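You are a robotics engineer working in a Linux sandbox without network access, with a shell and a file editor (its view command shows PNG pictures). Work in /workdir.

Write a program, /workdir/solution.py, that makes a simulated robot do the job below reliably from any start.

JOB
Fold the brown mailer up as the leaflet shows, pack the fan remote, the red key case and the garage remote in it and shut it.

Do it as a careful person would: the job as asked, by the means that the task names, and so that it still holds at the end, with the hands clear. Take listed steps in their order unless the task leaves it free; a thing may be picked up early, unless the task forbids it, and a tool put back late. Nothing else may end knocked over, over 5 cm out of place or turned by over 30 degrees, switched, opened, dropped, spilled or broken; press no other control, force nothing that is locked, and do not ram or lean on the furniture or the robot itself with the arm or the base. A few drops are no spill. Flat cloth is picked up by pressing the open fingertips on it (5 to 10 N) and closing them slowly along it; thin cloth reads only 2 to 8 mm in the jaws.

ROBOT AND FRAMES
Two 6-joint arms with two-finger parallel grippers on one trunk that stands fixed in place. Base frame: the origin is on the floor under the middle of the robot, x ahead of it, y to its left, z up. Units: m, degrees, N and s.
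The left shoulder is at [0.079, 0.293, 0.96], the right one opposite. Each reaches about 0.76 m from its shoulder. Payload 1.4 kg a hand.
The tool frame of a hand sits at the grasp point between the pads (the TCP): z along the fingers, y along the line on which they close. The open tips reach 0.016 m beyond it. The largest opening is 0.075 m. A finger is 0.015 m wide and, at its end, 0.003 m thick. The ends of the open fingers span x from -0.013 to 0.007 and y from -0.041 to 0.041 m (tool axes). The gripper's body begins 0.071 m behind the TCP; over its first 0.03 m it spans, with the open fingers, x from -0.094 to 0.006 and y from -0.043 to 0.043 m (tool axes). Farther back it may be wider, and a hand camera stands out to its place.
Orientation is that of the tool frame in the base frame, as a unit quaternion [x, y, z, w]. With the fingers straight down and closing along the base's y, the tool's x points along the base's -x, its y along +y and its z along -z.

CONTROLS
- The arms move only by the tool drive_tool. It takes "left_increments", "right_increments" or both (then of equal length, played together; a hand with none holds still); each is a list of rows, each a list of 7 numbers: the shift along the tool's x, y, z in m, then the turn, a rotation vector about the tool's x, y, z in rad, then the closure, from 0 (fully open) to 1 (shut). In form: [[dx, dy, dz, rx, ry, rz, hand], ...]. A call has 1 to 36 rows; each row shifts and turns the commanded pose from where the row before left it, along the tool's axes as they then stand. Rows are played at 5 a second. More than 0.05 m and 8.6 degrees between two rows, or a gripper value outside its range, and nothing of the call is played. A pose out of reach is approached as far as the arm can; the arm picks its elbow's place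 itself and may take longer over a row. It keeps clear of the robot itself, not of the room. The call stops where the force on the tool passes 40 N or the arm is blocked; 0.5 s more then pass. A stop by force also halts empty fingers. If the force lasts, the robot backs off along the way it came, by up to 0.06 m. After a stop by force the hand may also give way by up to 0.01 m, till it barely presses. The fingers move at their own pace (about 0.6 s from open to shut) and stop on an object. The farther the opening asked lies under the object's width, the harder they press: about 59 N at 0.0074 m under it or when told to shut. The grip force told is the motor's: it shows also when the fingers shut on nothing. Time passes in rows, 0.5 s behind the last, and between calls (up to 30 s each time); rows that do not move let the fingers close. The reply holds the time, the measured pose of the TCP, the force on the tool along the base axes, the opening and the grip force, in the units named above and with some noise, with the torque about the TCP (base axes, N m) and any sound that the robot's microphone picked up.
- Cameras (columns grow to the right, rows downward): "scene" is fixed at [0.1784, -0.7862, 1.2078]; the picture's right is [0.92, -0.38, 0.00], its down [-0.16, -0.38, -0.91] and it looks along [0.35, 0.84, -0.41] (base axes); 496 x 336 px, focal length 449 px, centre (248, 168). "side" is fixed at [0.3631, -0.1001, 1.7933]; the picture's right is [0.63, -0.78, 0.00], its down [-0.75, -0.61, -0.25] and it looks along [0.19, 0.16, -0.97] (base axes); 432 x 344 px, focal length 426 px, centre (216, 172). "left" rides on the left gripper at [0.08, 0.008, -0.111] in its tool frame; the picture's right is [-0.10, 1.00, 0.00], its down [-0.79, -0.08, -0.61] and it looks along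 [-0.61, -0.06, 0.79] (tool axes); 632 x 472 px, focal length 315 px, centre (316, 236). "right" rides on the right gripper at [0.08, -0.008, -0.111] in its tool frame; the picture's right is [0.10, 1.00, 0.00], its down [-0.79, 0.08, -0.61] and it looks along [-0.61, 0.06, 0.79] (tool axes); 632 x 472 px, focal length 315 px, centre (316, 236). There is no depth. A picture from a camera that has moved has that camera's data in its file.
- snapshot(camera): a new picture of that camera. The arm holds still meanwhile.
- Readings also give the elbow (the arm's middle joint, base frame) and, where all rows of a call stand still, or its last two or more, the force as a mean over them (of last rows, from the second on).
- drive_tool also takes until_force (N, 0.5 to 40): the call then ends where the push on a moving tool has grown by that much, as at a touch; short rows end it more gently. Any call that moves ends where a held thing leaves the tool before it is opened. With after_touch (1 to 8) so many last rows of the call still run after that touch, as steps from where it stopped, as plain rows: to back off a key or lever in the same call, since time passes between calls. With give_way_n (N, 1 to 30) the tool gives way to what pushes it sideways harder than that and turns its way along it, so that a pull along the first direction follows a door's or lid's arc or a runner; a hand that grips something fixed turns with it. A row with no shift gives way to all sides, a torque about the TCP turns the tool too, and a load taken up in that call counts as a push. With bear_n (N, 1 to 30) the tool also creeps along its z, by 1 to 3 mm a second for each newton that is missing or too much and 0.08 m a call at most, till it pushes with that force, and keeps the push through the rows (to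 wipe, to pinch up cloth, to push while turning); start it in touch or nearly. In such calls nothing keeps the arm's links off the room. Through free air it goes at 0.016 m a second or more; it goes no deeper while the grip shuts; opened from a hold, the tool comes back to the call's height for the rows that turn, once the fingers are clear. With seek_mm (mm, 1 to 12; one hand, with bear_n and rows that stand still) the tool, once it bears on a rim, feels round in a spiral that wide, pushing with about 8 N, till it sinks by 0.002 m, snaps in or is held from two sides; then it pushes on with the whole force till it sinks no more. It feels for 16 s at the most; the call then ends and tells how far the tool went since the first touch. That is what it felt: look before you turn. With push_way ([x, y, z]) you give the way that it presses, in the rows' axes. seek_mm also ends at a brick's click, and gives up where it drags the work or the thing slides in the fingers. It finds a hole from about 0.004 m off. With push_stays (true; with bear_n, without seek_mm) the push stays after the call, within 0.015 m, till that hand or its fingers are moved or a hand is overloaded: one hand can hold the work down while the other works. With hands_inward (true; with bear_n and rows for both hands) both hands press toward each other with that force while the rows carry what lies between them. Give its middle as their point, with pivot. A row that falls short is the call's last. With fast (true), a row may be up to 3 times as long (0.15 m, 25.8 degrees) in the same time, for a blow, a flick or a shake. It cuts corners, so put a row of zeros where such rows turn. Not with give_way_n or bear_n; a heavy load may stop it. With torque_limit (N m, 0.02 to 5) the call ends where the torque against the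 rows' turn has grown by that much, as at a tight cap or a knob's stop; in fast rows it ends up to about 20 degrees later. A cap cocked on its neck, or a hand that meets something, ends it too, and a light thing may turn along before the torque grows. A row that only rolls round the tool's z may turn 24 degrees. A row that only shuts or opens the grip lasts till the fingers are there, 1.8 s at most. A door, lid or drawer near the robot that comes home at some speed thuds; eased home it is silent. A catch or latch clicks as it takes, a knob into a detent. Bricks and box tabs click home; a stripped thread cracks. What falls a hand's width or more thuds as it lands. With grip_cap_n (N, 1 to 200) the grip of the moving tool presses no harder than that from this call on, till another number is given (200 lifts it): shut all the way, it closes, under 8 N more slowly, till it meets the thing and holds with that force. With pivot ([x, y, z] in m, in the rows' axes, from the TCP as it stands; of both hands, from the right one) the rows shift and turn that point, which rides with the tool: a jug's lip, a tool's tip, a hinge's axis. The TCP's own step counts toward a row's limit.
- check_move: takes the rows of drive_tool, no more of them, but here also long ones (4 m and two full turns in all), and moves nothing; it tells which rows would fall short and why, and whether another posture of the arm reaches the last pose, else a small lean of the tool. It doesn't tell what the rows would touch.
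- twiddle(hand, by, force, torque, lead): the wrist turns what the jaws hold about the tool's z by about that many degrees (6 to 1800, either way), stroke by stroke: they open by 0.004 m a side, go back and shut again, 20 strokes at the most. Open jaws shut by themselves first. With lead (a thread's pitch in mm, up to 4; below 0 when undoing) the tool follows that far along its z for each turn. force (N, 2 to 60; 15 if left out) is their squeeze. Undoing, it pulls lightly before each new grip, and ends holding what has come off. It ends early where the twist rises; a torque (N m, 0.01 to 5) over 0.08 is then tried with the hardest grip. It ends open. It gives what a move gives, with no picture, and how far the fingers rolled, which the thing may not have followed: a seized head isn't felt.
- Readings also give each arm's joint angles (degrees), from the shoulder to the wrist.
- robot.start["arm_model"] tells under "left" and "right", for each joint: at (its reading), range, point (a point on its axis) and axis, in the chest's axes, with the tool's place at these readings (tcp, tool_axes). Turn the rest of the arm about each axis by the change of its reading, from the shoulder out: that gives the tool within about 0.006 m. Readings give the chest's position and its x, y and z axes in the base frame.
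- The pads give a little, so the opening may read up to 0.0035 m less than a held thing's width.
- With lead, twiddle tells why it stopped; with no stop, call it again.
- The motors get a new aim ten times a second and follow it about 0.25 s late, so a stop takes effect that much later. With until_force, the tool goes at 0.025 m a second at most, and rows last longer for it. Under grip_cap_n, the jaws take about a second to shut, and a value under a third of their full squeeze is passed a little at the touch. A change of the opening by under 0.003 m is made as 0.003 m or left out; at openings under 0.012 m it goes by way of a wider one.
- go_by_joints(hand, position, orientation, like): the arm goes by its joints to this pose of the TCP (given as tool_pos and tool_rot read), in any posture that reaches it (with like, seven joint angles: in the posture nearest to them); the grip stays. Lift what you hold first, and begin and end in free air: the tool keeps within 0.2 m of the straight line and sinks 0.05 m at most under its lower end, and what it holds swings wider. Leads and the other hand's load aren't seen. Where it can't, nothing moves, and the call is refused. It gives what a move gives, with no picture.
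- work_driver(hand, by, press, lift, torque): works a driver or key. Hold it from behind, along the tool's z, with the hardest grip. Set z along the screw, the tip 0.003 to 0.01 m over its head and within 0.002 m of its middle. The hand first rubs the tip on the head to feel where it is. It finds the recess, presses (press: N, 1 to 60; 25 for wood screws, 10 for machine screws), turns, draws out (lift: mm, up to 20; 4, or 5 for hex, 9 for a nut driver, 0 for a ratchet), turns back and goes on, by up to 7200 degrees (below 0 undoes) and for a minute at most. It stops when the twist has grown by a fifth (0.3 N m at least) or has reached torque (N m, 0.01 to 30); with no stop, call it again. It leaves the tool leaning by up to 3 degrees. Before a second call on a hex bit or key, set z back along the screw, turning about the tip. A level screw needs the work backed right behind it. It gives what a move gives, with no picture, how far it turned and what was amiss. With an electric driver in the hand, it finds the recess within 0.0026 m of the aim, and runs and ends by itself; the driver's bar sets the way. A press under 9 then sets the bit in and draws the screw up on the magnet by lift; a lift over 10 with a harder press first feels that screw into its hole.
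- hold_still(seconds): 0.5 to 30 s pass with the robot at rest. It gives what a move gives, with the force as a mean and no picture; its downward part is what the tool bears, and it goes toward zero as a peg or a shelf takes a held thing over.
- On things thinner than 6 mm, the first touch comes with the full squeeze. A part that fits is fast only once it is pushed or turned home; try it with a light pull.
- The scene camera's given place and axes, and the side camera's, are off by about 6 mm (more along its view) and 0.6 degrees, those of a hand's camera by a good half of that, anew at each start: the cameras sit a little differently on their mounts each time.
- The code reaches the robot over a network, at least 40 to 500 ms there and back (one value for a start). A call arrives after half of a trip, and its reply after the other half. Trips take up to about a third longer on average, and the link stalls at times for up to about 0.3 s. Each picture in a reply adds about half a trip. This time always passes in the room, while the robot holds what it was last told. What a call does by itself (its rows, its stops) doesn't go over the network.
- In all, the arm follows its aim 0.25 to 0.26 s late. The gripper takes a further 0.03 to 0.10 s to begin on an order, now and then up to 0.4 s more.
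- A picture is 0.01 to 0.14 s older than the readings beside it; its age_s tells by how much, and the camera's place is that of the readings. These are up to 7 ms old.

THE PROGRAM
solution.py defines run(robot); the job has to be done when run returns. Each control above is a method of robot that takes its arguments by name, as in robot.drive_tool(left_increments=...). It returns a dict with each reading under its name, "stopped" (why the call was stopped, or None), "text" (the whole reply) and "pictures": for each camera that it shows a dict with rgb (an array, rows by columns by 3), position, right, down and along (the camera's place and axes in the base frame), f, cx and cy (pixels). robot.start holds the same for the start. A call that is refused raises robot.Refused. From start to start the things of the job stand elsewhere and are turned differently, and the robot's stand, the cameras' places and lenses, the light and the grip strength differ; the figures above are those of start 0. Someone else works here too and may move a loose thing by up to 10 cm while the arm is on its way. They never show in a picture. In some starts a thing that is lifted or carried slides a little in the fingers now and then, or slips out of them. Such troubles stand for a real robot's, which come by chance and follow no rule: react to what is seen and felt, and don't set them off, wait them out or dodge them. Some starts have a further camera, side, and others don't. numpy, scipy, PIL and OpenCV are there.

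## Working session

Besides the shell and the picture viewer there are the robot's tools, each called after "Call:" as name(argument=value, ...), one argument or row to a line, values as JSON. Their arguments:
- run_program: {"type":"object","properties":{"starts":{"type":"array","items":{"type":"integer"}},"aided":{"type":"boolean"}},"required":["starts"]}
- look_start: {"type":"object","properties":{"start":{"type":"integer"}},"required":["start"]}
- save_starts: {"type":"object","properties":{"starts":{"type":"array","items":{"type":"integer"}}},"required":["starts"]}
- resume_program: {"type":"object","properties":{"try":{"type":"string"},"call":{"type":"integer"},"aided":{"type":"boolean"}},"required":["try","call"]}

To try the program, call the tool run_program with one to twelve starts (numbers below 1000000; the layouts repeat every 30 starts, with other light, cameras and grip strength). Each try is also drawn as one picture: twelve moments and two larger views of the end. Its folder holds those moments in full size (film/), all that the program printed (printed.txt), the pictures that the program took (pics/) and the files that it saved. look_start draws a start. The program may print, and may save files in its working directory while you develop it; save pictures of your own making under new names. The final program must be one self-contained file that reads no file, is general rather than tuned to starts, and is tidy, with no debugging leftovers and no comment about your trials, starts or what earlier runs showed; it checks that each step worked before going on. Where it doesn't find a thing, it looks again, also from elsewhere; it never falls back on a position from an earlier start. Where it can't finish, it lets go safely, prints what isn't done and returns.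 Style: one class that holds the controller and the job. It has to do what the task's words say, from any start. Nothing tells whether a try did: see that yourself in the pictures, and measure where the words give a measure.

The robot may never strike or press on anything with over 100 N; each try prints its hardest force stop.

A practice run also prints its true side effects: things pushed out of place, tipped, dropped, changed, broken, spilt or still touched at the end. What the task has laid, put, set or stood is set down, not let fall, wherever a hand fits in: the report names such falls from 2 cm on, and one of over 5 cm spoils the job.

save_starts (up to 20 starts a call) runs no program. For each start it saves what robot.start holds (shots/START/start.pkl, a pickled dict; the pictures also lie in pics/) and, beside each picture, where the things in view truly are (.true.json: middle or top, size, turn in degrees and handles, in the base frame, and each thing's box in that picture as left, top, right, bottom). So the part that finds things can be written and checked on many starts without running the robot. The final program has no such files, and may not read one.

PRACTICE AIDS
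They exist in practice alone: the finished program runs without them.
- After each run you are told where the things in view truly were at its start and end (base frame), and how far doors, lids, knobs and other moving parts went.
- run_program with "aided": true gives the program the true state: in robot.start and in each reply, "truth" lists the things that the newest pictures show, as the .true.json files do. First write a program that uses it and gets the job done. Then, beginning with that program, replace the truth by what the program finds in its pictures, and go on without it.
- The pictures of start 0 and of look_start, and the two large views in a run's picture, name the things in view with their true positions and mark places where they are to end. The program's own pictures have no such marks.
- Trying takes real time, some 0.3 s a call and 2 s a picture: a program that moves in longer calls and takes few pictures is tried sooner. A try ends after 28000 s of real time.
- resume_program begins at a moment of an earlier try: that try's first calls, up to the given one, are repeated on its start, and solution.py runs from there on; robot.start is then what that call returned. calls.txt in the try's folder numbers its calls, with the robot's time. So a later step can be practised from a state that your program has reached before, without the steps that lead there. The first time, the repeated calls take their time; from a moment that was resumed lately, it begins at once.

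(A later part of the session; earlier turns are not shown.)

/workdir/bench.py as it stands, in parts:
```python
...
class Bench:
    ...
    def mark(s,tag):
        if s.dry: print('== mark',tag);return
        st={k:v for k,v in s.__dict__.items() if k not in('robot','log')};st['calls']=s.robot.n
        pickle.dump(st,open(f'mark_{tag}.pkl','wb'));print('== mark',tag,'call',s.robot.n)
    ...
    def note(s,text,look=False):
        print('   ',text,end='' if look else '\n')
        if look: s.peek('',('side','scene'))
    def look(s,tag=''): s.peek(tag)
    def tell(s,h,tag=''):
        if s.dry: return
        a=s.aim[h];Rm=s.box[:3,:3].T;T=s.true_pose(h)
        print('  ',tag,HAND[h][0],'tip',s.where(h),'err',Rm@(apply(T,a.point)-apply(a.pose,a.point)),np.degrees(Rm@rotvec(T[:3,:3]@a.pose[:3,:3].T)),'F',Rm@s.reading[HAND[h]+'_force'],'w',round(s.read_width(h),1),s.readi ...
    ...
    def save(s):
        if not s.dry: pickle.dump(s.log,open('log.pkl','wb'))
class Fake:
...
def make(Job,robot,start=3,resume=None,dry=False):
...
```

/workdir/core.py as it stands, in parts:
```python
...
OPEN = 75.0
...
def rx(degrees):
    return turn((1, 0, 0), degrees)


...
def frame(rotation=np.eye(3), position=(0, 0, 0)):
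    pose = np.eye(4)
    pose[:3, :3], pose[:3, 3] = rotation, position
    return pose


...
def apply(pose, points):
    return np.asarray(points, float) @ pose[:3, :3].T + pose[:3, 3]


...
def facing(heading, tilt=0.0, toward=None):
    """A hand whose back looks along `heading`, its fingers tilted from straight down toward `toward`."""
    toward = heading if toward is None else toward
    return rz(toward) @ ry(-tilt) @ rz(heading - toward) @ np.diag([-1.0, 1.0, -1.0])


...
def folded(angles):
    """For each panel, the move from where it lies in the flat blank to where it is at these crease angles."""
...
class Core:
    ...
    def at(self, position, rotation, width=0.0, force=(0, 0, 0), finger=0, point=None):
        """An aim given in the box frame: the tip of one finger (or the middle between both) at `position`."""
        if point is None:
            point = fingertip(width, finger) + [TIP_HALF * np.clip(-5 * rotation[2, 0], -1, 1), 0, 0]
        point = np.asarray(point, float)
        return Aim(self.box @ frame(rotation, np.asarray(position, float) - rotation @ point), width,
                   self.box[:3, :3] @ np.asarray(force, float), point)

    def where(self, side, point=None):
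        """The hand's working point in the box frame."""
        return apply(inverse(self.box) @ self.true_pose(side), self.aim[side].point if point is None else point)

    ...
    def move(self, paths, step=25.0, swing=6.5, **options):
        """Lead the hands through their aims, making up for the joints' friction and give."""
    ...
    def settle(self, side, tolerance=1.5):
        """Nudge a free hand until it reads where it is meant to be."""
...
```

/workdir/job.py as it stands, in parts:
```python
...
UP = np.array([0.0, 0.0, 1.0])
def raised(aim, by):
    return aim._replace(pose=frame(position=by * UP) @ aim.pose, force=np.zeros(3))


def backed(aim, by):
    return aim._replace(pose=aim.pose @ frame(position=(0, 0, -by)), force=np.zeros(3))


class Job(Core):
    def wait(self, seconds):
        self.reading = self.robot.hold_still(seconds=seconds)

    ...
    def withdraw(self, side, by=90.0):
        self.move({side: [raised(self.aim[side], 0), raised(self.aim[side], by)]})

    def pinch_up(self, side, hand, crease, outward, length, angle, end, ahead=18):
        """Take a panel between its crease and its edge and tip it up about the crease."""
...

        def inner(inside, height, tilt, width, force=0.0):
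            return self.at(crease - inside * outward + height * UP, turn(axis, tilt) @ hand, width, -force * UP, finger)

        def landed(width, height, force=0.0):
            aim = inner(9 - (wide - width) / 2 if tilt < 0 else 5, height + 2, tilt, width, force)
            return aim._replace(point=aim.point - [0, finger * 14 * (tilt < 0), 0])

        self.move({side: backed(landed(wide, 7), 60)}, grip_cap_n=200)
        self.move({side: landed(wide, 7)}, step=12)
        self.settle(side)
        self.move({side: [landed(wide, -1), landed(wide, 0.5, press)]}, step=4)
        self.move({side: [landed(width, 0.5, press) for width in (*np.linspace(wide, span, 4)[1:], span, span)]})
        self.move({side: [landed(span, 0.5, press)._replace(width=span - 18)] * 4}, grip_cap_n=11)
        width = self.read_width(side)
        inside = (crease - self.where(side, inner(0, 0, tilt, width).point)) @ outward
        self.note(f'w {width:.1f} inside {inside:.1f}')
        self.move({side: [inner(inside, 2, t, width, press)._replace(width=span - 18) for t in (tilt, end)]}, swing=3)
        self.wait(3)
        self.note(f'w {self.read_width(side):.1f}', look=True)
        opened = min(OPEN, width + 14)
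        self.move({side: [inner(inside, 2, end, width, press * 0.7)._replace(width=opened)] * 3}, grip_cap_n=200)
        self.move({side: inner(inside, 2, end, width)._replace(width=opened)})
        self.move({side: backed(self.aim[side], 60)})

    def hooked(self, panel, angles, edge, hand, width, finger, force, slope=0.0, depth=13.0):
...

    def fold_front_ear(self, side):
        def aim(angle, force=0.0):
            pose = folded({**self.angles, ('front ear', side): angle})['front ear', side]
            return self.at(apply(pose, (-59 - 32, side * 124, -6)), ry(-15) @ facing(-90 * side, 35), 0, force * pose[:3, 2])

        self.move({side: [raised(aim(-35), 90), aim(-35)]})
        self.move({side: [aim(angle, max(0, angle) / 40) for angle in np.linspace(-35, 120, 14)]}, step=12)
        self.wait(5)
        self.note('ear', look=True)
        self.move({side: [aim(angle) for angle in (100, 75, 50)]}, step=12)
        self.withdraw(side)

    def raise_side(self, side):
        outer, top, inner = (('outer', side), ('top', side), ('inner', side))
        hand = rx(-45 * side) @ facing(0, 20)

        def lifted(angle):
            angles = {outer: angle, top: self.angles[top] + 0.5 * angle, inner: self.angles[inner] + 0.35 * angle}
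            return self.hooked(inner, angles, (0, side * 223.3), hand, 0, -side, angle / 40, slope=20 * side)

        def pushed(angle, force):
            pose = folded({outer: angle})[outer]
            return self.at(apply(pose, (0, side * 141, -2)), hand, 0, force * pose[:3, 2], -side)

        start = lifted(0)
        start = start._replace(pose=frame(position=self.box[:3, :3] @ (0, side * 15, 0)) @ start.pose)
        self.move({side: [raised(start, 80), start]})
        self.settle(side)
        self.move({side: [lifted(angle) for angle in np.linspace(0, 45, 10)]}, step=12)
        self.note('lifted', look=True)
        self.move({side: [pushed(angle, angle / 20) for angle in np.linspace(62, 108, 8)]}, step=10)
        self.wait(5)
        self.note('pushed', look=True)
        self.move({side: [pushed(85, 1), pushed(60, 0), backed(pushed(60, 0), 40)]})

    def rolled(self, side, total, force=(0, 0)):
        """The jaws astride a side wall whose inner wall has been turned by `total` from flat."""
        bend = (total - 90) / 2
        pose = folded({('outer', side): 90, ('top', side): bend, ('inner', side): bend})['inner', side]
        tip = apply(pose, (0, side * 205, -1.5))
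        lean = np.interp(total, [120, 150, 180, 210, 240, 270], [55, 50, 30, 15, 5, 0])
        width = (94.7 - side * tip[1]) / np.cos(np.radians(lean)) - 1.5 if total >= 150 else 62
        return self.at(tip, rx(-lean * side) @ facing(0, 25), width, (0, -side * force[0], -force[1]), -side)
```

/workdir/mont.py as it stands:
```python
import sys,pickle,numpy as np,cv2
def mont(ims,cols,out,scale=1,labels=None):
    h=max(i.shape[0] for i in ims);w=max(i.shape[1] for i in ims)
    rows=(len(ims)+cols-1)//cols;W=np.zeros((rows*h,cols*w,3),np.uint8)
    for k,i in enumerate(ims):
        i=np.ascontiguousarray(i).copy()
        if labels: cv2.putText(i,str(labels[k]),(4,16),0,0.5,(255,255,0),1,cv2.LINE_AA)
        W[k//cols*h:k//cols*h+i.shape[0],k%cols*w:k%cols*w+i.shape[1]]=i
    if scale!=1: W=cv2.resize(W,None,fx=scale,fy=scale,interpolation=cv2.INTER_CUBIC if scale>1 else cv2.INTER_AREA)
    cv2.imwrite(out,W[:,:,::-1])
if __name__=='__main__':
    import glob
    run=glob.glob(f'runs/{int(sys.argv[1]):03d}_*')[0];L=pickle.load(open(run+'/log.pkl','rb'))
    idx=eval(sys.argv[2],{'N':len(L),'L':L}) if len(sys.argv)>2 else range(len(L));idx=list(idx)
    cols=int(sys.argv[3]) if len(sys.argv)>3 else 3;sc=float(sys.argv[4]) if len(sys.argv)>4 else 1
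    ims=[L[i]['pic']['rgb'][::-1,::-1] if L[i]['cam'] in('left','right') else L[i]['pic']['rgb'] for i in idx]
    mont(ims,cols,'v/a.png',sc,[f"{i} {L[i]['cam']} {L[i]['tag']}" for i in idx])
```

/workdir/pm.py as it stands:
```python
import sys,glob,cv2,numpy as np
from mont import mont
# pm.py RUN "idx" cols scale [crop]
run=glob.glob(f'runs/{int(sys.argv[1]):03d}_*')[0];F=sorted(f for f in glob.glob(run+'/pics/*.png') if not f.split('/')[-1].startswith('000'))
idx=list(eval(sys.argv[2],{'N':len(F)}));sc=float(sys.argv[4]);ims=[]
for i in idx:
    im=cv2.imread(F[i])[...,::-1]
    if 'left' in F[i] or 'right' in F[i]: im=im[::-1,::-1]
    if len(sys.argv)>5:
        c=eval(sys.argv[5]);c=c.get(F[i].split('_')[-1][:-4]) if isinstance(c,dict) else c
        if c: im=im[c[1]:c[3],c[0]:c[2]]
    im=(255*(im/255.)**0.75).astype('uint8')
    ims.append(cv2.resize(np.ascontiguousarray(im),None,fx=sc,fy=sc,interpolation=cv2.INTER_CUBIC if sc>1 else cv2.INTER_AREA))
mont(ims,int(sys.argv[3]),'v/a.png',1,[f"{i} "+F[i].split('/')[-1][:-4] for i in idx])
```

Call:
resume_program(
  try="029_start3",
  call=72,
  aided=true,
)

```text
start 3: the program ran to its end; ended at 239 s after 49 calls; force stops 0; side effects: parcel is still touched; picture: runs/030_start3/film.png
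truly, at the start (base frame, m): brown mailer middle [0.422, -0.046, 0.741], turned -88.0 degrees; fan remote middle [0.529, 0.18, 0.748], turned -78.0 degrees; brown mailer inside top [0.426, -0.046, 0.743], turned -88.0 degrees; red key case middle [0.342, -0.4, 0.748], turned 69.0 degrees; garage remote middle [0.316, 0.246, 0.748], turned 164.0 degrees; brown mailer right front ear middle [0.337, -0.165, 0.741], turned to -0.0 degrees (shut 90.0, open 0.0); brown mailer front wall middle [0.332, -0.049, 0.741], turned to 0.0 degrees (shut 90.0, open 0.0); brown mailer left front ear middle [0.328, 0.067, 0.741], turned to -0.0 degrees (shut 90.0, open 0.0); brown mailer right outer wall middle [0.427, -0.171, 0.741], turned to -0.0 degrees (shut 90.0, open 0.0); brown mailer right wall top middle [0.428, -0.206, 0.741], turned to 0.0 degrees (shut 90.0, open 0.0); brown mailer left wall top middle [0.416, 0.114, 0.741], turned to 0.0 degrees (shut 90.0, open 0.0); brown mailer left outer wall middle [0.417, 0.079, 0.741], turned to -0.0 degrees (shut 90.0, open 0.0); brown mailer left inner wall middle [0.415, 0.148, 0.741], turned to 0.0 degrees (shut 90.0, open 0.0); brown mailer right inner wall middle [0.429, -0.24, 0.741], turned to 0.0 degrees (shut 90.0, open 0.0); brown mailer right back ear middle [0.515, -0.159, 0.741], turned to 0.0 degrees (shut 90.0, open 0.0); brown mailer back wall middle [0.513, -0.042, 0.741], turned to -0.0 degrees (shut 90.0, open 0.0)
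truly, at the end (base frame, m): brown mailer middle [0.419, -0.041, 0.741], turned -89.0 degrees; fan remote middle [0.529, 0.18, 0.748], turned -78.0 degrees; brown mailer inside top [0.423, -0.041, 0.743], turned -89.0 degrees; red key case middle [0.342, -0.4, 0.748], turned 69.0 degrees; garage remote middle [0.316, 0.246, 0.748], turned 164.0 degrees; brown mailer left outer wall middle [0.417, 0.084, 0.742], turned to 0.1 degrees (shut 90.0, open 0.0); brown mailer back wall middle [0.507, -0.04, 0.754], turned to 23.5 degrees (shut 90.0, open 0.0); brown mailer front wall middle [0.344, -0.042, 0.769], turned to 60.2 degrees (shut 90.0, open 0.0); brown mailer left back ear middle [0.504, 0.077, 0.754], turned to -0.0 degrees (shut 90.0, open 0.0); brown mailer left front ear middle [0.343, 0.074, 0.768], turned to 0.3 degrees (shut 90.0, open 0.0); brown mailer right front ear middle [0.346, -0.158, 0.768], turned to 0.2 degrees (shut 90.0, open 0.0); brown mailer left wall top middle [0.417, 0.119, 0.742], turned to -0.0 degrees (shut 90.0, open 0.0); brown mailer right outer wall middle [0.42, -0.166, 0.742], turned to 0.0 degrees (shut 90.0, open 0.0); brown mailer left inner wall middle [0.416, 0.153, 0.742], turned to -0.0 degrees (shut 90.0, open 0.0); brown mailer right wall top middle [0.421, -0.201, 0.742], turned to 0.4 degrees (shut 90.0, open 0.0); brown mailer right inner wall middle [0.421, -0.235, 0.742], turned to -0.0 degrees (shut 90.0, open 0.0)
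truly, parts that move: brown mailer right front ear turns from 90 (shut) to 0 (open) degrees: -0 at the start, -0 to 8.5 on the way, 0.2 at the end; brown mailer front wall turns from 90 (shut) to 0 (open) degrees: 0 at the start, 0 to 104.1 on the way, 60.2 at the end; brown mailer left front ear turns from 90 (shut) to 0 (open) degrees: -0 at the start, -0 to 0.3 on the way, 0.3 at the end; brown mailer right outer wall turns from 90 (shut) to 0 (open) degrees: -0 at the start, -0.1 to 0.2 on the way, 0 at the end; brown mailer right wall top turns from 90 (shut) to 0 (open) degrees: 0 at the start, 0 to 0.5 on the way, 0.4 at the end; brown mailer left wall top turns from 90 (shut) to 0 (open) degrees: 0 at the start, 0 to 0 on the way, -0 at the end; brown mailer left outer wall turns from 90 (shut) to 0 (open) degrees: -0 at the start, -0 to 0.1 on the way, 0.1 at the end; brown mailer left inner wall turns from 90 (shut) to 0 (open) degrees: 0 at the start, 0 to 0 on the way, -0 at the end
    w 61.4 inside 0.5
    w 59.2  [1]  t 161.0 FW28 BW23 RBE3 | ([0.414, -0.04, 0.741], -2.0, 0)
  [2] rel t 166.3 FW10 BW23 RBE3 | ([0.415, -0.04, 0.742], -1.0, 0)
    w 59.9 inside -4.8
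    w 57.3  [4]  t 188.7 FW51 BW23 RBE3 | ([0.415, -0.04, 0.741], -1.0, 0)
  [5] rel t 194.1 FW26 BW23 RBE3 | ([0.415, -0.04, 0.742], -1.0, 0)
    front  [7]  t 216.1 FW104 BW23 RBE3 | ([0.415, -0.04, 0.741], -1.0, 0)
  [8] front t 221.2 FW60 BW23 | ([0.415, -0.04, 0.741], -1.0, 0)
== mark front call 113
    ear  [10]  t 233.3 FW88 BW23 RFE4 | ([0.415, -0.04, 0.741], -1.0, 0)
  [11] ear t 238.1 FW60 BW24 | ([0.419, -0.041, 0.741], 1.0, 0)
== mark ear call 121
```

```bash
cd /workdir && ls runs/030_start3/pics | tr '\n' ' '; python3 pm.py 30 "[N-6,N-5,N-3,N-2]" 2 2.2 "{'side':(100,80,330,270),'scene':(60,60,330,250)}"
```

```text
093_side.json 093_side.png 108_side.json 108_side.png 109_scene.json 109_scene.png 113_side.json 113_side.png 123_side.json 123_side.png 124_scene.json 124_scene.png 128_side.json 128_side.png 137_side.json 137_side.png 138_scene.json 138_scene.png 141_side.json 141_side.png 146_side.json 146_side.png 147_scene.json 147_scene.png 150_side.json 150_side.png 
```

View /workdir/v/a.png

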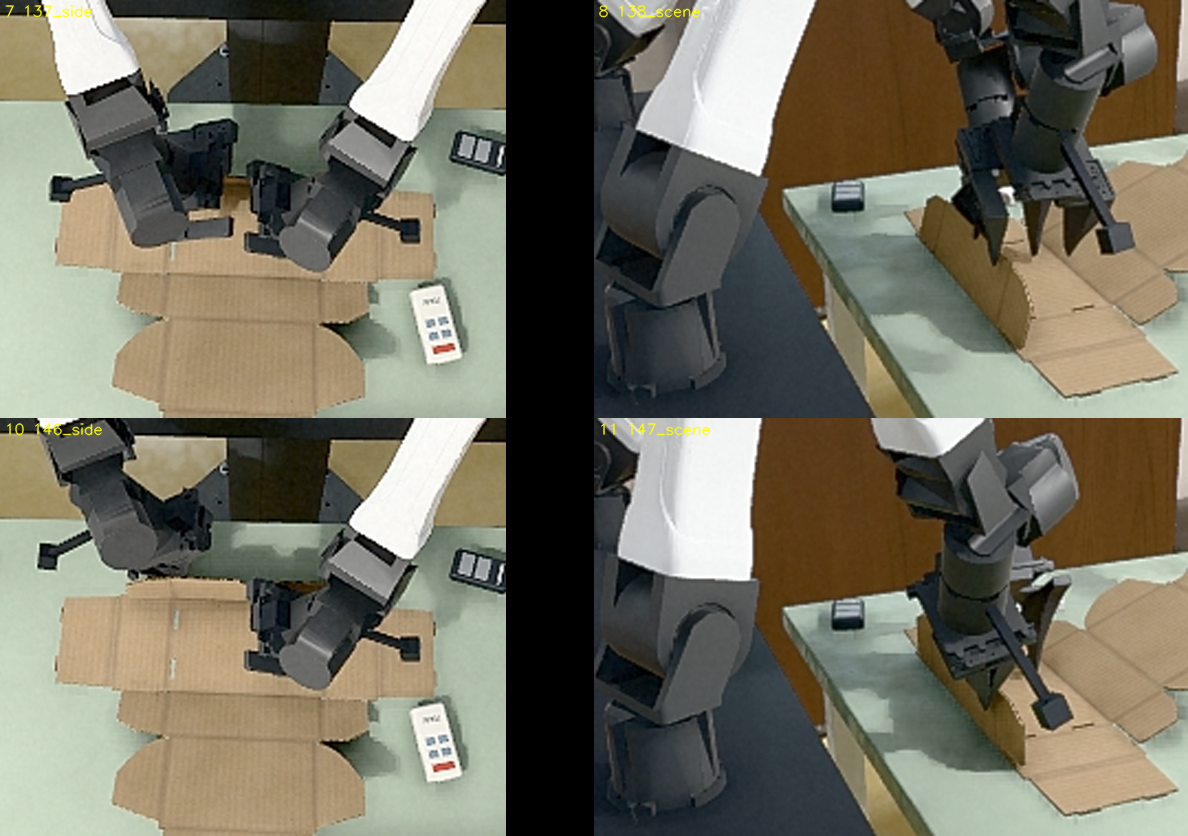

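```bash
cd /workdir && python3 - <<'EOF'
s=open('/workdir/job.py').read()
a=s.index("    def fold_front_ear");b=s.index("    def raise_side")
s=s[:a]+'''    def hold_front(self, side, y=30.0, press=12.0):
        hand = facing(-90 * side, 22)
        self.move({side: [self.at((-72, side * y, z), hand, OPEN) for z in (110, 12)]})
        self.move({side: [self.at((-59, side * y, 10), hand, 20), self.at((-59, side * y, 10), hand, 0),
                          self.at((-59, side * y, 10), hand, 0)]}, step=3, grip_cap_n=25)
        self.move({side: [self.at((-59, side * y, 2), hand, 0), self.at((-59, side * y, 2), hand, 0, -press * UP)]}, step=4)

    def let_go_front(self, side):
        aim = self.aim[side]
        self.move({side: [aim._replace(width=OPEN)] * 4}, grip_cap_n=200)
        self.move({side: raised(self.aim[side], 10)})
        self.move({side: [self.at((-75, self.where(side)[1], z), facing(-90 * side, 22), OPEN) for z in (20, 100)]})

    def fold_front_ear(self, side):
        def aim(angle, force=0.0):
            pose = folded({'front': 90, ('front ear', side): angle})['front ear', side]
            hand = facing(side * 35, 35, -side * np.interp(angle, [0, 110], [20, 65]))
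            return self.at(apply(pose, (-59 - 28, side * 128, -5)), hand, 0, force * pose[:3, 2])

        self.move({side: [raised(aim(-35), 90), aim(-35)]})
        force = 0
        for a, b in ((-35, 20), (20, 50), (50, 80), (80, 112), (112, 112)):
            more = force + (b - max(a, 0)) * 0.05
            self.move({side: [aim(x, f) for x, f in zip(np.linspace(a, b, 4), np.linspace(force, more, 4))]}, step=12)
            lag, extra = self.lag(side, folded({'front': 90, ('front ear', side): b})['front ear', side][:3, 2])
            force = float(np.clip(more + extra, 0, 10))
            self.note(f'{b} F {more:.1f} lag {lag:.1f} -> {force:.1f}', look=True)
        self.wait(5)
        self.move({side: [aim(angle, f) for angle, f in ((100, force / 2), (75, 0), (50, 0))]}, step=12)
        self.withdraw(side)

'''+s[b:]
open('/workdir/job.py','w').write(s)
EOF
cat > solution.py <<'EOF'
import sys; sys.path.insert(0,'/workdir')
from bench import *
from job import *
def run(robot,dry=False):
    d=make(Job,robot,3,resume=(30,'front'),dry=dry)
    try: job(d)
    finally: d.save()
def job(d):
    d.move({-1:d.at((-120,-170,130),facing(-35,35,20))})
    d.withdraw(1,100)
    d.hold_front(1,45);d.tell(1)
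    if d.dry: d.angles['front']=90
    d.look('held')
    d.fold_front_ear(-1)
    if d.dry: d.angles['front ear',-1]=66
    d.look('ear');d.mark('ear')
    if d.angles['front ear',-1]<45: return
    for i in range(5):
        a=d.angles['inner',-1]+d.angles['top',-1];end=28 if a<5 else 36
        d.pinch_up(-1,facing(0),(0,-163.2),(0,-1),60,a,end)
        if d.dry: d.angles['inner',-1]=0.7*(end+min(a+2,18)-16)
        d.look('rel')
        if d.angles['inner',-1]+d.angles['top',-1]>=18: break
    else: return
    d.mark('side1')
    d.raise_side(-1)
    if d.dry: d.angles.update({('outer',-1):62,('top',-1):10})
    d.look('side');d.mark('side2')
if __name__=='__main__': run(Fake(),True)
EOF
python3 solution.py 2>&1| cut -c1-200 | head -70
```

```text
  WARN 117 touch l FW -1 fing-1
  WARN 118 touch l FW -1 fing-1
  -- held FW90 BW23 RBE3
  WARN 119 touch l FW -1 fing-1; PLATFORM 10 ('right', 'cam')
  WARN 120 touch l FW -1 fing-1; PLATFORM 10 ('right', 'cam'); touch r RFE -1 fing-1
    20 F 1.0 lag 0.0 -> 1.0  --  FW90 BW23 RBE3
  WARN 121 touch l FW -1 fing-1; touch r RFE -1 fing+1
    50 F 2.5 lag 0.0 -> 2.5  --  FW90 BW23 RBE3
  WARN 122 touch l FW -1 fing-1; touch r RFE 1 fing-1
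    80 F 4.0 lag 0.0 -> 4.0  --  FW90 BW23 RBE3
  WARN 123 touch l FW -1 fing-1
    112 F 5.6 lag 0.0 -> 5.6  --  FW90 BW23 RBE3
  WARN 124 touch l FW -1 fing-1
    112 F 5.6 lag 0.0 -> 5.6  --  FW90 BW23 RBE3
  WARN 126 touch l FW -1 fing-1; touch r RFE 1 fing-1
  WARN 127 touch l FW -1 fing-1; touch r RFE 1 fing-1
  -- ear FW90 BW23 RFE66 RBE3
== mark ear
  WARN 128 touch l FW -1 fing-1
  WARN 129 touch l FW -1 fing-1
  WARN 130 touch l FW -1 fing-1
  WARN 131 touch l FW -1 fing-1
  WARN 132 touch l FW -1 fing-1
    w 59.9 inside 1.5
  WARN 133 touch l FW -1 fing-1
    w 41.9  --  FW90 BW23 RFE66 RBE3
  WARN 135 touch l FW -1 fing-1; touch r RFE 2 fing+1
  WARN 136 touch l FW -1 fing-1; touch r RFE 2 fing+1
  WARN 137 touch l FW -1 fing-1
  -- rel FW90 BW23 RFE66 RBE3 RI10
  WARN 138 touch l FW -1 fing-1
  WARN 139 touch l FW -1 fing-1
  WARN 140 touch l FW -1 fing-1
  WARN 141 touch l FW -1 fing-1; touch r RI -0 fing-1
  WARN 142 touch l FW -1 fing-1; touch r RI -1 fing-1
    w 58.5 inside 0.7
  WARN 143 touch l FW -1 fing-1; touch r RI -1 fing-1; touch r RFE 2 fing+1
    w 40.5  --  FW90 BW23 RFE66 RBE3 RI10
  WARN 145 touch l FW -1 fing-1; touch r RFE 2 fing+1; touch r RO 1 fing+1
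  WARN 146 touch l FW -1 fing-1; touch r RFE 2 fing+1; touch r RO 1 fing+1
  WARN 147 HANDS 3 ('w2', 'roll'); touch l FW -1 fing-1; touch r RFE 2 fing+1
  -- rel FW90 BW23 RFE66 RBE3 RI23
== mark side1
  WARN 148 touch l FW -1 fing-1
  WARN 149 touch l FW -1 fing-1; touch r RI -1 fing-1
    lifted  --  FW90 BW23 RFE66 RBE3 RI23
  WARN 150 touch l FW -1 fing-1
    pushed  --  FW90 BW23 RFE66 RBE3 RI23
  WARN 152 touch l FW -1 fing-1
  -- side FW90 BW23 RFE66 RBE3 RO62 RT10 RI23
== mark side2
```

```bash
cd /workdir && sed -i 's/facing(0),(0,-163.2)/facing(0),(8,-163.2)/' solution.py && python3 - <<'EOF'
s=open('/workdir/job.py').read()
s=s.replace("        self.move({side: backed(self.aim[side], 60)})\n","        self.move({side: [backed(self.aim[side], 35), raised(backed(self.aim[side], 35), 35)]})\n")
s=s.replace("self.move({side: backed(landed(wide, 7), 60)}, grip_cap_n=200)","self.move({side: [raised(backed(landed(wide, 7), 30), 35), backed(landed(wide, 7), 30)]}, grip_cap_n=200)")
open('/workdir/job.py','w').write(s)
EOF
python3 solution.py 2>&1| cut -c1-200 | grep -E "HANDS|UNREACH|LIMIT|PLATF|TABLE|Err"
```

```text
  WARN 119 touch l FW -1 fing-1; PLATFORM 10 ('right', 'cam')
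  WARN 120 touch l FW -1 fing-1; PLATFORM 10 ('right', 'cam'); touch r RFE -1 fing-1
  WARN 147 HANDS 7 ('w2', 'roll'); touch l FW -1 fing-1
```

Call:
resume_program(
  try="030_start3",
  call=113,
  aided=true,
)

```text
start 3: the program ran to its end; ended at 350 s after 69 calls; force stops 0; side effects: parcel front is still touched; picture: runs/031_start3/film.png
truly, at the start (base frame, m): brown mailer middle [0.422, -0.046, 0.741], turned -88.0 degrees; fan remote middle [0.529, 0.18, 0.748], turned -78.0 degrees; brown mailer inside top [0.426, -0.046, 0.743], turned -88.0 degrees; red key case middle [0.342, -0.4, 0.748], turned 69.0 degrees; garage remote middle [0.316, 0.246, 0.748], turned 164.0 degrees; brown mailer right front ear middle [0.337, -0.165, 0.741], turned to -0.0 degrees (shut 90.0, open 0.0); brown mailer front wall middle [0.332, -0.049, 0.741], turned to 0.0 degrees (shut 90.0, open 0.0); brown mailer left front ear middle [0.328, 0.067, 0.741], turned to -0.0 degrees (shut 90.0, open 0.0); brown mailer right outer wall middle [0.427, -0.171, 0.741], turned to -0.0 degrees (shut 90.0, open 0.0); brown mailer right wall top middle [0.428, -0.206, 0.741], turned to 0.0 degrees (shut 90.0, open 0.0); brown mailer left wall top middle [0.416, 0.114, 0.741], turned to 0.0 degrees (shut 90.0, open 0.0); brown mailer left outer wall middle [0.417, 0.079, 0.741], turned to -0.0 degrees (shut 90.0, open 0.0); brown mailer left inner wall middle [0.415, 0.148, 0.741], turned to 0.0 degrees (shut 90.0, open 0.0); brown mailer right inner wall middle [0.429, -0.24, 0.741], turned to 0.0 degrees (shut 90.0, open 0.0); brown mailer right back ear middle [0.515, -0.159, 0.741], turned to 0.0 degrees (shut 90.0, open 0.0); brown mailer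 back wall middle [0.513, -0.042, 0.741], turned to -0.0 degrees (shut 90.0, open 0.0)
truly, at the end (base frame, m): brown mailer middle [0.421, -0.044, 0.742], turned -91.0 degrees; fan remote middle [0.531, 0.181, 0.748], turned -78.0 degrees; brown mailer inside top [0.425, -0.044, 0.743], turned -91.0 degrees; red key case middle [0.342, -0.4, 0.748], turned 69.0 degrees; garage remote middle [0.316, 0.246, 0.748], turned 164.0 degrees; brown mailer front wall middle [0.361, -0.043, 0.773], turned to 88.2 degrees (shut 90.0, open 0.0); brown mailer right inner wall middle [0.418, -0.234, 0.76], turned to 28.6 degrees (shut 90.0, open 0.0); brown mailer left front ear middle [0.363, 0.073, 0.772], turned to 0.2 degrees (shut 90.0, open 0.0); brown mailer right wall top middle [0.418, -0.204, 0.745], turned to -1.5 degrees (shut 90.0, open 0.0); brown mailer right front ear middle [0.383, -0.145, 0.772], turned to 63.5 degrees (shut 90.0, open 0.0); brown mailer right outer wall middle [0.419, -0.169, 0.743], turned to 2.9 degrees (shut 90.0, open 0.0); brown mailer left outer wall middle [0.423, 0.081, 0.742], turned to 0.0 degrees (shut 90.0, open 0.0); brown mailer right back ear middle [0.505, -0.162, 0.755], turned to 3.4 degrees (shut 90.0, open 0.0); brown mailer left wall top middle [0.423, 0.116, 0.742], turned to -0.0 degrees (shut 90.0, open 0.0); brown mailer back wall middle [0.509, -0.045, 0.754], turned to 23.5 degrees (shut 90.0, open 0.0); brown mailer left inner wall middle [0.424, 0.15, 0.742], turned to -0.0 degrees (shut 90.0, open 0.0)
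truly, parts that move: brown mailer right front ear turns from 90 (shut) to 0 (open) degrees: -0 at the start, -0 to 128.7 on the way, 63.5 at the end; brown mailer front wall turns from 90 (shut) to 0 (open) degrees: 0 at the start, 0 to 104.1 on the way, 88.2 at the end; brown mailer left front ear turns from 90 (shut) to 0 (open) degrees: -0 at the start, -0 to 0.3 on the way, 0.2 at the end; brown mailer right outer wall turns from 90 (shut) to 0 (open) degrees: -0 at the start, -0 to 2.9 on the way, 2.9 at the end; brown mailer right wall top turns from 90 (shut) to 0 (open) degrees: 0 at the start, -1.5 to 1.5 on the way, -1.5 at the end; brown mailer left wall top turns from 90 (shut) to 0 (open) degrees: 0 at the start, 0 to 0 on the way, -0 at the end; brown mailer left outer wall turns from 90 (shut) to 0 (open) degrees: -0 at the start, -0 to 0.1 on the way, 0 at the end; brown mailer left inner wall turns from 90 (shut) to 0 (open) degrees: 0 at the start, 0 to 0 on the way, -0 at the end
    l tip [-54.5  44.9   8.6] err [ 4.5 -0.1  6.6] [-0.2 -1.  -0.2] F [-3.2  2.2 18.9] w 2.2 29.5
  [0] held t 239.2 FW88 BW23 | ([0.42, -0.043, 0.742], -1.0, 0)
  WARN 120 PLATFORM 15 ('right', 'cam')
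  WARN 121 PLATFORM 15 ('right', 'cam')
    20 F 1.0 lag -0.0 -> 1.0  [2]  t 244.0 FW88 BW23 RFE23 RBE3 | ([0.42, -0.044, 0.742], -1.0, 0)
    50 F 2.5 lag -5.9 -> 1.4  [4]  t 246.4 FW88 BW23 RFE55 RBE3 | ([0.42, -0.044, 0.742], -1.0, 0)
    80 F 2.9 lag -5.0 -> 1.5  [6]  t 248.8 FW88 BW23 RFE85 RBE3 | ([0.42, -0.044, 0.742], -1.0, 0)
    112 F 3.1 lag -7.4 -> 1.4  [8]  t 251.2 FW88 BW23 RFE129 RBE3 | ([0.42, -0.044, 0.742], -1.0, 0)
    112 F 1.4 lag -6.3 -> 0.0  [10]  t 253.6 FW88 BW23 RFE128 RBE3 | ([0.42, -0.044, 0.742], -1.0, 0)
  [11] ear t 263.7 FW88 BW23 RFE75 | ([0.42, -0.044, 0.742], -1.0, 0)
== mark ear call 139
    w 61.8 inside 0.0
    w 57.0  [13]  t 289.6 FW88 BW24 RFE75 RBE3 RT1 RI28 | ([0.421, -0.044, 0.741], -1.0, 0)
  [14] rel t 295.2 FW88 BW24 RFE75 RBE3 RI11 | ([0.421, -0.044, 0.742], -1.0, 0)
    w 60.7 inside -0.9
    w 58.5  [16]  t 319.7 FW88 BW24 RFE75 RBE3 RT1 RI48 | ([0.421, -0.044, 0.741], -1.0, 0)
  [17] rel t 325.4 FW88 BW24 RFE75 RBE3 RI24 | ([0.421, -0.044, 0.742], -1.0, 0)
== mark side1 call 170
    lifted  [19]  t 337.1 FW88 BW24 RFE75 RBE3 RO3 RT-2 RI29 | ([0.421, -0.044, 0.741], -1.0, 0)
    pushed  [21]  t 347.3 FW88 BW24 RFE75 RBE3 RO3 RT-2 RI29 | ([0.421, -0.044, 0.741], -1.0, 0)
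  [22] side t 349.9 FW88 BW24 RFE64 RBE3 RO3 RT-2 RI29 | ([0.421, -0.044, 0.742], -1.0, 0)
== mark side2 call 182
```

```bash
cd /workdir && python3 pm.py 31 "[N-6,N-5,N-4,N-3,N-2,N-1]" 3 1.8 "{'side':(100,80,330,270),'scene':(120,80,370,270)}"; tail -14 runs/031_start3/calls.txt | cut -c1-150; python3 - <<'EOF'
import pickle
L=pickle.load(open('/workdir/runs/031_start3/log.pkl','rb'))
for l in L[-5:]: print(l['tag'],l['cam'],l['r']['right_tool_pos'],l['r']['right_force'])
EOF
```

```text
169 325.4 s drive_tool
170 325.7 s snapshot
171 330.0 s drive_tool
172 331.2 s drive_tool
173 332.4 s drive_tool
174 337.1 s drive_tool
175 337.4 s snapshot
176 337.8 s snapshot
177 341.5 s drive_tool
178 347.3 s hold_still
179 347.6 s snapshot
180 348.0 s snapshot
181 349.9 s drive_tool
182 350.1 s snapshot
 side [0.4147, -0.1812, 0.8499] [2.3, -0.8, -1.1]
 scene [0.4147, -0.1812, 0.8499] [2.3, -0.8, -1.1]
 side [0.4043, -0.1204, 0.802] [-0.9, -0.4, 1.6]
 scene [0.4043, -0.1204, 0.802] [-0.9, -0.4, 1.6]
side side [0.3989, -0.2021, 0.8156] [2.9, 0.7, -1.1]
```

View /workdir/v/a.png

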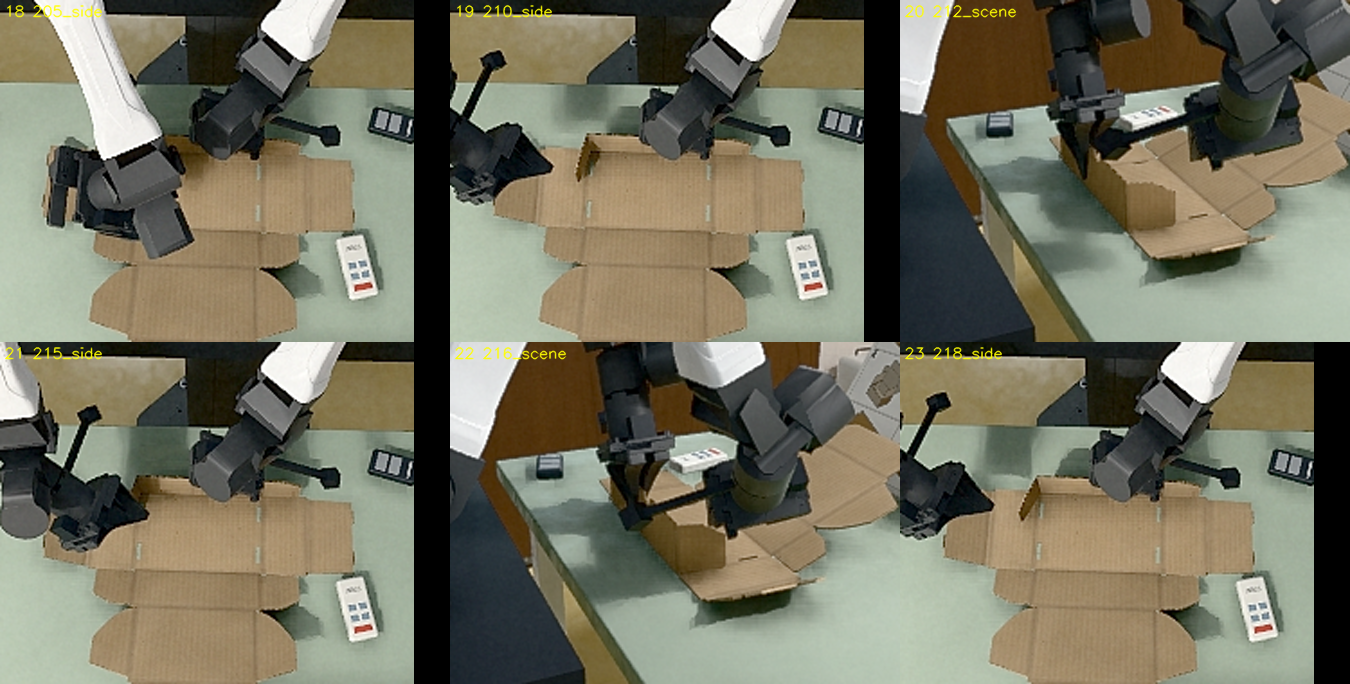

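```bash
cd /workdir && python3 - <<'EOF'
s=open('/workdir/job.py').read()
a=s.index("    def raise_side");b=s.index("    def rolled")
s=s[:a]+'''    def raise_side(self, side):
        hand = rx(-48 * side) @ facing(0, 20)

        def aim(out, height, push=0.0):
            return self.at((0, side * out, height), hand, 0, (0, -side * push, 0.4 * push), -side)

        self.move({side: [aim(238, 90), aim(238, 10)]})
        self.settle(side)
        self.move({side: [aim(216, 10), aim(204, 24, 1), aim(186, 36, 1)]}, step=8)
        self.note('lifted', look=True)
        self.move({side: [aim(160, 42, 1.5), aim(135, 45, 2)]}, step=10)
        self.note('lifted', look=True)
        self.move({side: [aim(110, 47, 3), aim(88, 47, 4)]}, step=10)
        self.wait(5)
        self.note('pushed', look=True)
        self.move({side: [aim(105, 47, 1), aim(135, 45), backed(aim(135, 45), 40)]})

'''+s[b:]
open('/workdir/job.py','w').write(s)
EOF
cat > solution.py <<'EOF'
import sys; sys.path.insert(0,'/workdir')
from bench import *
from job import *
def run(robot,dry=False):
    d=make(Job,robot,3,resume=(31,'side1'),dry=dry)
    try: job(d)
    finally: d.save()
def job(d):
    d.raise_side(-1)
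    if d.dry: d.angles.update({('outer',-1):55,('top',-1):10})
    d.look('side');d.mark('side2')
    if d.angles['outer',-1]<35: return
    k=d.rolled(-1,120)
    d.move({-1:[k._replace(pose=frame(position=(0,-70,20))@k.pose),k._replace(pose=frame(position=(0,-60,0))@k.pose),k]},grip_cap_n=15)
    d.note('120',True)
    for a,b in ((120,180),(180,225),(225,270)):
        d.move({-1:[d.rolled(-1,c,(2,3)) for c in np.linspace(a,b,7)]},step=6,swing=4);d.tell(-1);d.note(f'{b}',True)
    k=d.rolled(-1,270,(0,3))._replace(width=0)
    d.move({-1:[k]*4});d.tell(-1);d.note('shut',True);d.mark('rolled')
    d.move({-1:[k._replace(force=np.array([0,0,-15.]))]*3});d.tell(-1);d.note('press',True)
    d.move({-1:[k._replace(width=60)]*5});d.withdraw(-1);d.note('free',True)
if __name__=='__main__': run(Fake(),True)
EOF
python3 solution.py 2>&1| cut -c1-200 | sed 's/touch l FW -1 fing-1//'
```

```text
  WARN 171 touch l FW -1 fing+1
  WARN 172 touch l FW -1 fing+1; touch r RI -1 fing-1
    lifted  --  FW88 BW24 RFE75 RBE3 RI24
  WARN 173 touch l FW -1 fing+1
    lifted  --  FW88 BW24 RFE75 RBE3 RI24
  WARN 174 touch l FW -1 fing+1; touch r RFE 2 fing-1
    pushed  --  FW88 BW24 RFE75 RBE3 RI24
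  WARN 176 touch l FW -1 fing+1
  -- side FW88 BW24 RFE75 RBE3 RO55 RT10 RI24
== mark side2
  WARN 177 touch l FW -1 fing+1; touch r RI -1 fing-1; touch r RT 1 fing-1
    120  --  FW88 BW24 RFE75 RBE3 RO55 RT10 RI24
  WARN 178 touch l FW -1 fing+1; touch r RT -1 fing-1; touch r RI -1 fing-1; touch r RO 2 fing-1; touch r RFE 1 fing-1
    180  --  FW88 BW24 RFE75 RBE3 RO55 RT10 RI24
  WARN 179 touch l FW -1 fing+1; touch r RFE 1 fing-1; touch r RI -1 fing-1
    225  --  FW88 BW24 RFE75 RBE3 RO55 RT10 RI24
  WARN 180 touch l FW -1 fing+1; touch r RFE -1 fing-1; touch r RI -1 plate
    270  --  FW88 BW24 RFE75 RBE3 RO55 RT10 RI24
  WARN 181 touch l FW -1 fing+1; touch r RFE -1 fing-1; touch r RI -1 plate
    shut  --  FW88 BW24 RFE75 RBE3 RO55 RT10 RI24
== mark rolled
  WARN 182 touch l FW -1 fing+1; touch r RFE -1 fing-1; touch r RI -1 plate
    press  --  FW88 BW24 RFE75 RBE3 RO55 RT10 RI24
  WARN 183 touch l FW -1 fing+1; touch r RFE -1 fing-1; touch r RI -1 fing-1; touch r RO -1 fing-1; touch r RT -1 fing-1
  WARN 184 touch l FW -1 fing+1; touch r RO -1 fing-1; touch r RT -1 fing-1; touch r RI -1 fing-1
    free  --  FW88 BW24 RFE75 RBE3 RO55 RT10 RI24
```

Call:
resume_program(
  try="031_start3",
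  call=170,
  aided=true,
)

```text
start 3: the program ran to its end; ended at 373 s after 36 calls; force stops 0; side effects: parcel front is still touched; picture: runs/032_start3/film.png
truly, at the start (base frame, m): brown mailer middle [0.422, -0.046, 0.741], turned -88.0 degrees; fan remote middle [0.529, 0.18, 0.748], turned -78.0 degrees; brown mailer inside top [0.426, -0.046, 0.743], turned -88.0 degrees; red key case middle [0.342, -0.4, 0.748], turned 69.0 degrees; garage remote middle [0.316, 0.246, 0.748], turned 164.0 degrees; brown mailer right front ear middle [0.337, -0.165, 0.741], turned to -0.0 degrees (shut 90.0, open 0.0); brown mailer front wall middle [0.332, -0.049, 0.741], turned to 0.0 degrees (shut 90.0, open 0.0); brown mailer left front ear middle [0.328, 0.067, 0.741], turned to -0.0 degrees (shut 90.0, open 0.0); brown mailer right outer wall middle [0.427, -0.171, 0.741], turned to -0.0 degrees (shut 90.0, open 0.0); brown mailer right wall top middle [0.428, -0.206, 0.741], turned to 0.0 degrees (shut 90.0, open 0.0); brown mailer left wall top middle [0.416, 0.114, 0.741], turned to 0.0 degrees (shut 90.0, open 0.0); brown mailer left outer wall middle [0.417, 0.079, 0.741], turned to -0.0 degrees (shut 90.0, open 0.0); brown mailer left inner wall middle [0.415, 0.148, 0.741], turned to 0.0 degrees (shut 90.0, open 0.0); brown mailer right inner wall middle [0.429, -0.24, 0.741], turned to 0.0 degrees (shut 90.0, open 0.0); brown mailer right back ear middle [0.515, -0.159, 0.741], turned to 0.0 degrees (shut 90.0, open 0.0); brown mailer back wall middle [0.513, -0.042, 0.741], turned to -0.0 degrees (shut 90.0, open 0.0)
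truly, at the end (base frame, m): brown mailer middle [0.427, -0.039, 0.742], turned -89.0 degrees; fan remote middle [0.531, 0.181, 0.748], turned -78.0 degrees; brown mailer inside top [0.431, -0.039, 0.743], turned -89.0 degrees; red key case middle [0.342, -0.4, 0.748], turned 69.0 degrees; garage remote middle [0.316, 0.246, 0.748], turned 164.0 degrees; brown mailer front wall middle [0.367, -0.04, 0.773], turned to 87.6 degrees (shut 90.0, open 0.0); brown mailer right inner wall middle [0.429, -0.145, 0.81], turned to 75.4 degrees (shut 90.0, open 0.0); brown mailer left front ear middle [0.364, 0.076, 0.772], turned to 0.2 degrees (shut 90.0, open 0.0); brown mailer right wall top middle [0.43, -0.172, 0.794], turned to 29.1 degrees (shut 90.0, open 0.0); brown mailer right front ear middle [0.395, -0.132, 0.773], turned to 85.0 degrees (shut 90.0, open 0.0); brown mailer left outer wall middle [0.424, 0.086, 0.742], turned to 0.1 degrees (shut 90.0, open 0.0); brown mailer right outer wall middle [0.43, -0.152, 0.766], turned to 51.4 degrees (shut 90.0, open 0.0); brown mailer left wall top middle [0.424, 0.121, 0.742], turned to -0.0 degrees (shut 90.0, open 0.0); brown mailer right back ear middle [0.516, -0.153, 0.755], turned to 3.4 degrees (shut 90.0, open 0.0); brown mailer back wall middle [0.515, -0.037, 0.754], turned to 23.6 degrees (shut 90.0, open 0.0); brown mailer left inner wall middle [0.423, 0.155, 0.742], turned to -0.0 degrees (shut 90.0, open 0.0)
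truly, parts that move: brown mailer right front ear turns from 90 (shut) to 0 (open) degrees: -0 at the start, -0 to 128.7 on the way, 85 at the end; brown mailer front wall turns from 90 (shut) to 0 (open) degrees: 0 at the start, 0 to 88.4 on the way, 87.6 at the end; brown mailer left front ear turns from 90 (shut) to 0 (open) degrees: -0 at the start, -0 to 0.3 on the way, 0.2 at the end; brown mailer right outer wall turns from 90 (shut) to 0 (open) degrees: -0 at the start, -0 to 90.5 on the way, 51.4 at the end; brown mailer right wall top turns from 90 (shut) to 0 (open) degrees: 0 at the start, -0.5 to 59.3 on the way, 29.1 at the end; brown mailer left wall top turns from 90 (shut) to 0 (open) degrees: 0 at the start, 0 to 0 on the way, -0 at the end; brown mailer left outer wall turns from 90 (shut) to 0 (open) degrees: -0 at the start, -0 to 0.1 on the way, 0.1 at the end; brown mailer left inner wall turns from 90 (shut) to 0 (open) degrees: 0 at the start, 0 to 0 on the way, -0 at the end
    lifted  [1]  t 334.0 FW88 BW24 RFE75 RBE3 RO7 RT7 RI38 | ([0.421, -0.044, 0.742], -1.0, 0)
    lifted  [3]  t 337.3 FW87 BW24 RFE82 RBE3 RO37 RT3 RI26 | ([0.423, -0.041, 0.741], 1.0, 0)
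    pushed  [5]  t 345.9 FW87 BW24 RFE90 RBE3 RO90 RT1 RI25 | ([0.428, -0.034, 0.741], 3.0, 0)
  [6] side t 348.7 FW87 BW24 RFE84 RBE3 RO50 RT1 RI25 | ([0.428, -0.034, 0.742], 3.0, 0)
== mark side2 call 184
    120  [8]  t 351.1 FW88 BW24 RFE89 RBE3 RO89 RT3 RI28 | ([0.428, -0.034, 0.742], 3.0, 0)
    r tip [ -2.3 -46.2  68.9] err [-2.3  0.3 -3.6] [-0.3  0.7  0.2] F [ 0.2 -0.3  0.5] w 52.9 0.7
    180  [10]  t 356.0 FW88 BW24 RFE90 RBE3 RO90 RT14 RI85 | ([0.428, -0.034, 0.742], 3.0, 0)
    r tip [ -1.4 -53.8  39.2] err [-1.4  1.3 -0.6] [0.3 0.6 0.2] F [-2.  -3.3  3.6] w 38.9 0.6
    225  [12]  t 359.0 FW88 BW24 RFE90 RBE3 RO90 RT12 RI123 | ([0.428, -0.034, 0.741], 3.0, 0)
    r tip [ -1.1 -76.   26.2] err [-1.1  7.3  3.4] [1.  0.2 0.5] F [-0.5 -1.2  5.6] w 21.8 9.8
    270  [14]  t 362.1 FW88 BW24 RFE90 RBE3 RO90 RT29 RI134 | ([0.428, -0.034, 0.741], 3.0, 0)
    r tip [ -0.6 -81.6  24.9] err [-0.6  1.7  2.1] [-0.3  0.5  0.2] F [-0.8  0.   6.6] w 14.4 8.9
    shut  [16]  t 364.5 FW88 BW24 RFE90 RBE3 RO90 RT46 RI127 | ([0.428, -0.034, 0.741], 3.0, 0)
== mark rolled call 199
    r tip [ -2.7 -84.2  20.3] err [-2.7 -0.9 -2.5] [-0.7  1.1  0.1] F [-0.3  0.3 14.4] w 8.9 9.4
    press  [18]  t 367.2 FW88 BW24 RFE90 RBE3 RO90 RT59 RI120 | ([0.428, -0.034, 0.741], 3.0, 0)
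  WARN 204 HANDS 12 ('w2', 'fing')
    free  [20]  t 372.2 FW88 BW24 RFE85 RBE3 RO51 RT29 RI75 | ([0.427, -0.039, 0.742], 1.0, 0)
```

```bash
cd /workdir
python3 pm.py 32 "[N-10,N-8,N-6,N-4,N-2,N-1]" 3 2.2 "{'side':(120,100,320,260),'scene':(150,110,350,270)}"; ls runs/032_start3/pics | tail -12 | tr '\n' ' '
```

```text
238_side.json 238_side.png 239_scene.json 239_scene.png 241_side.json 241_side.png 242_scene.json 242_scene.png 245_side.json 245_side.png 246_scene.json 246_scene.png 
```

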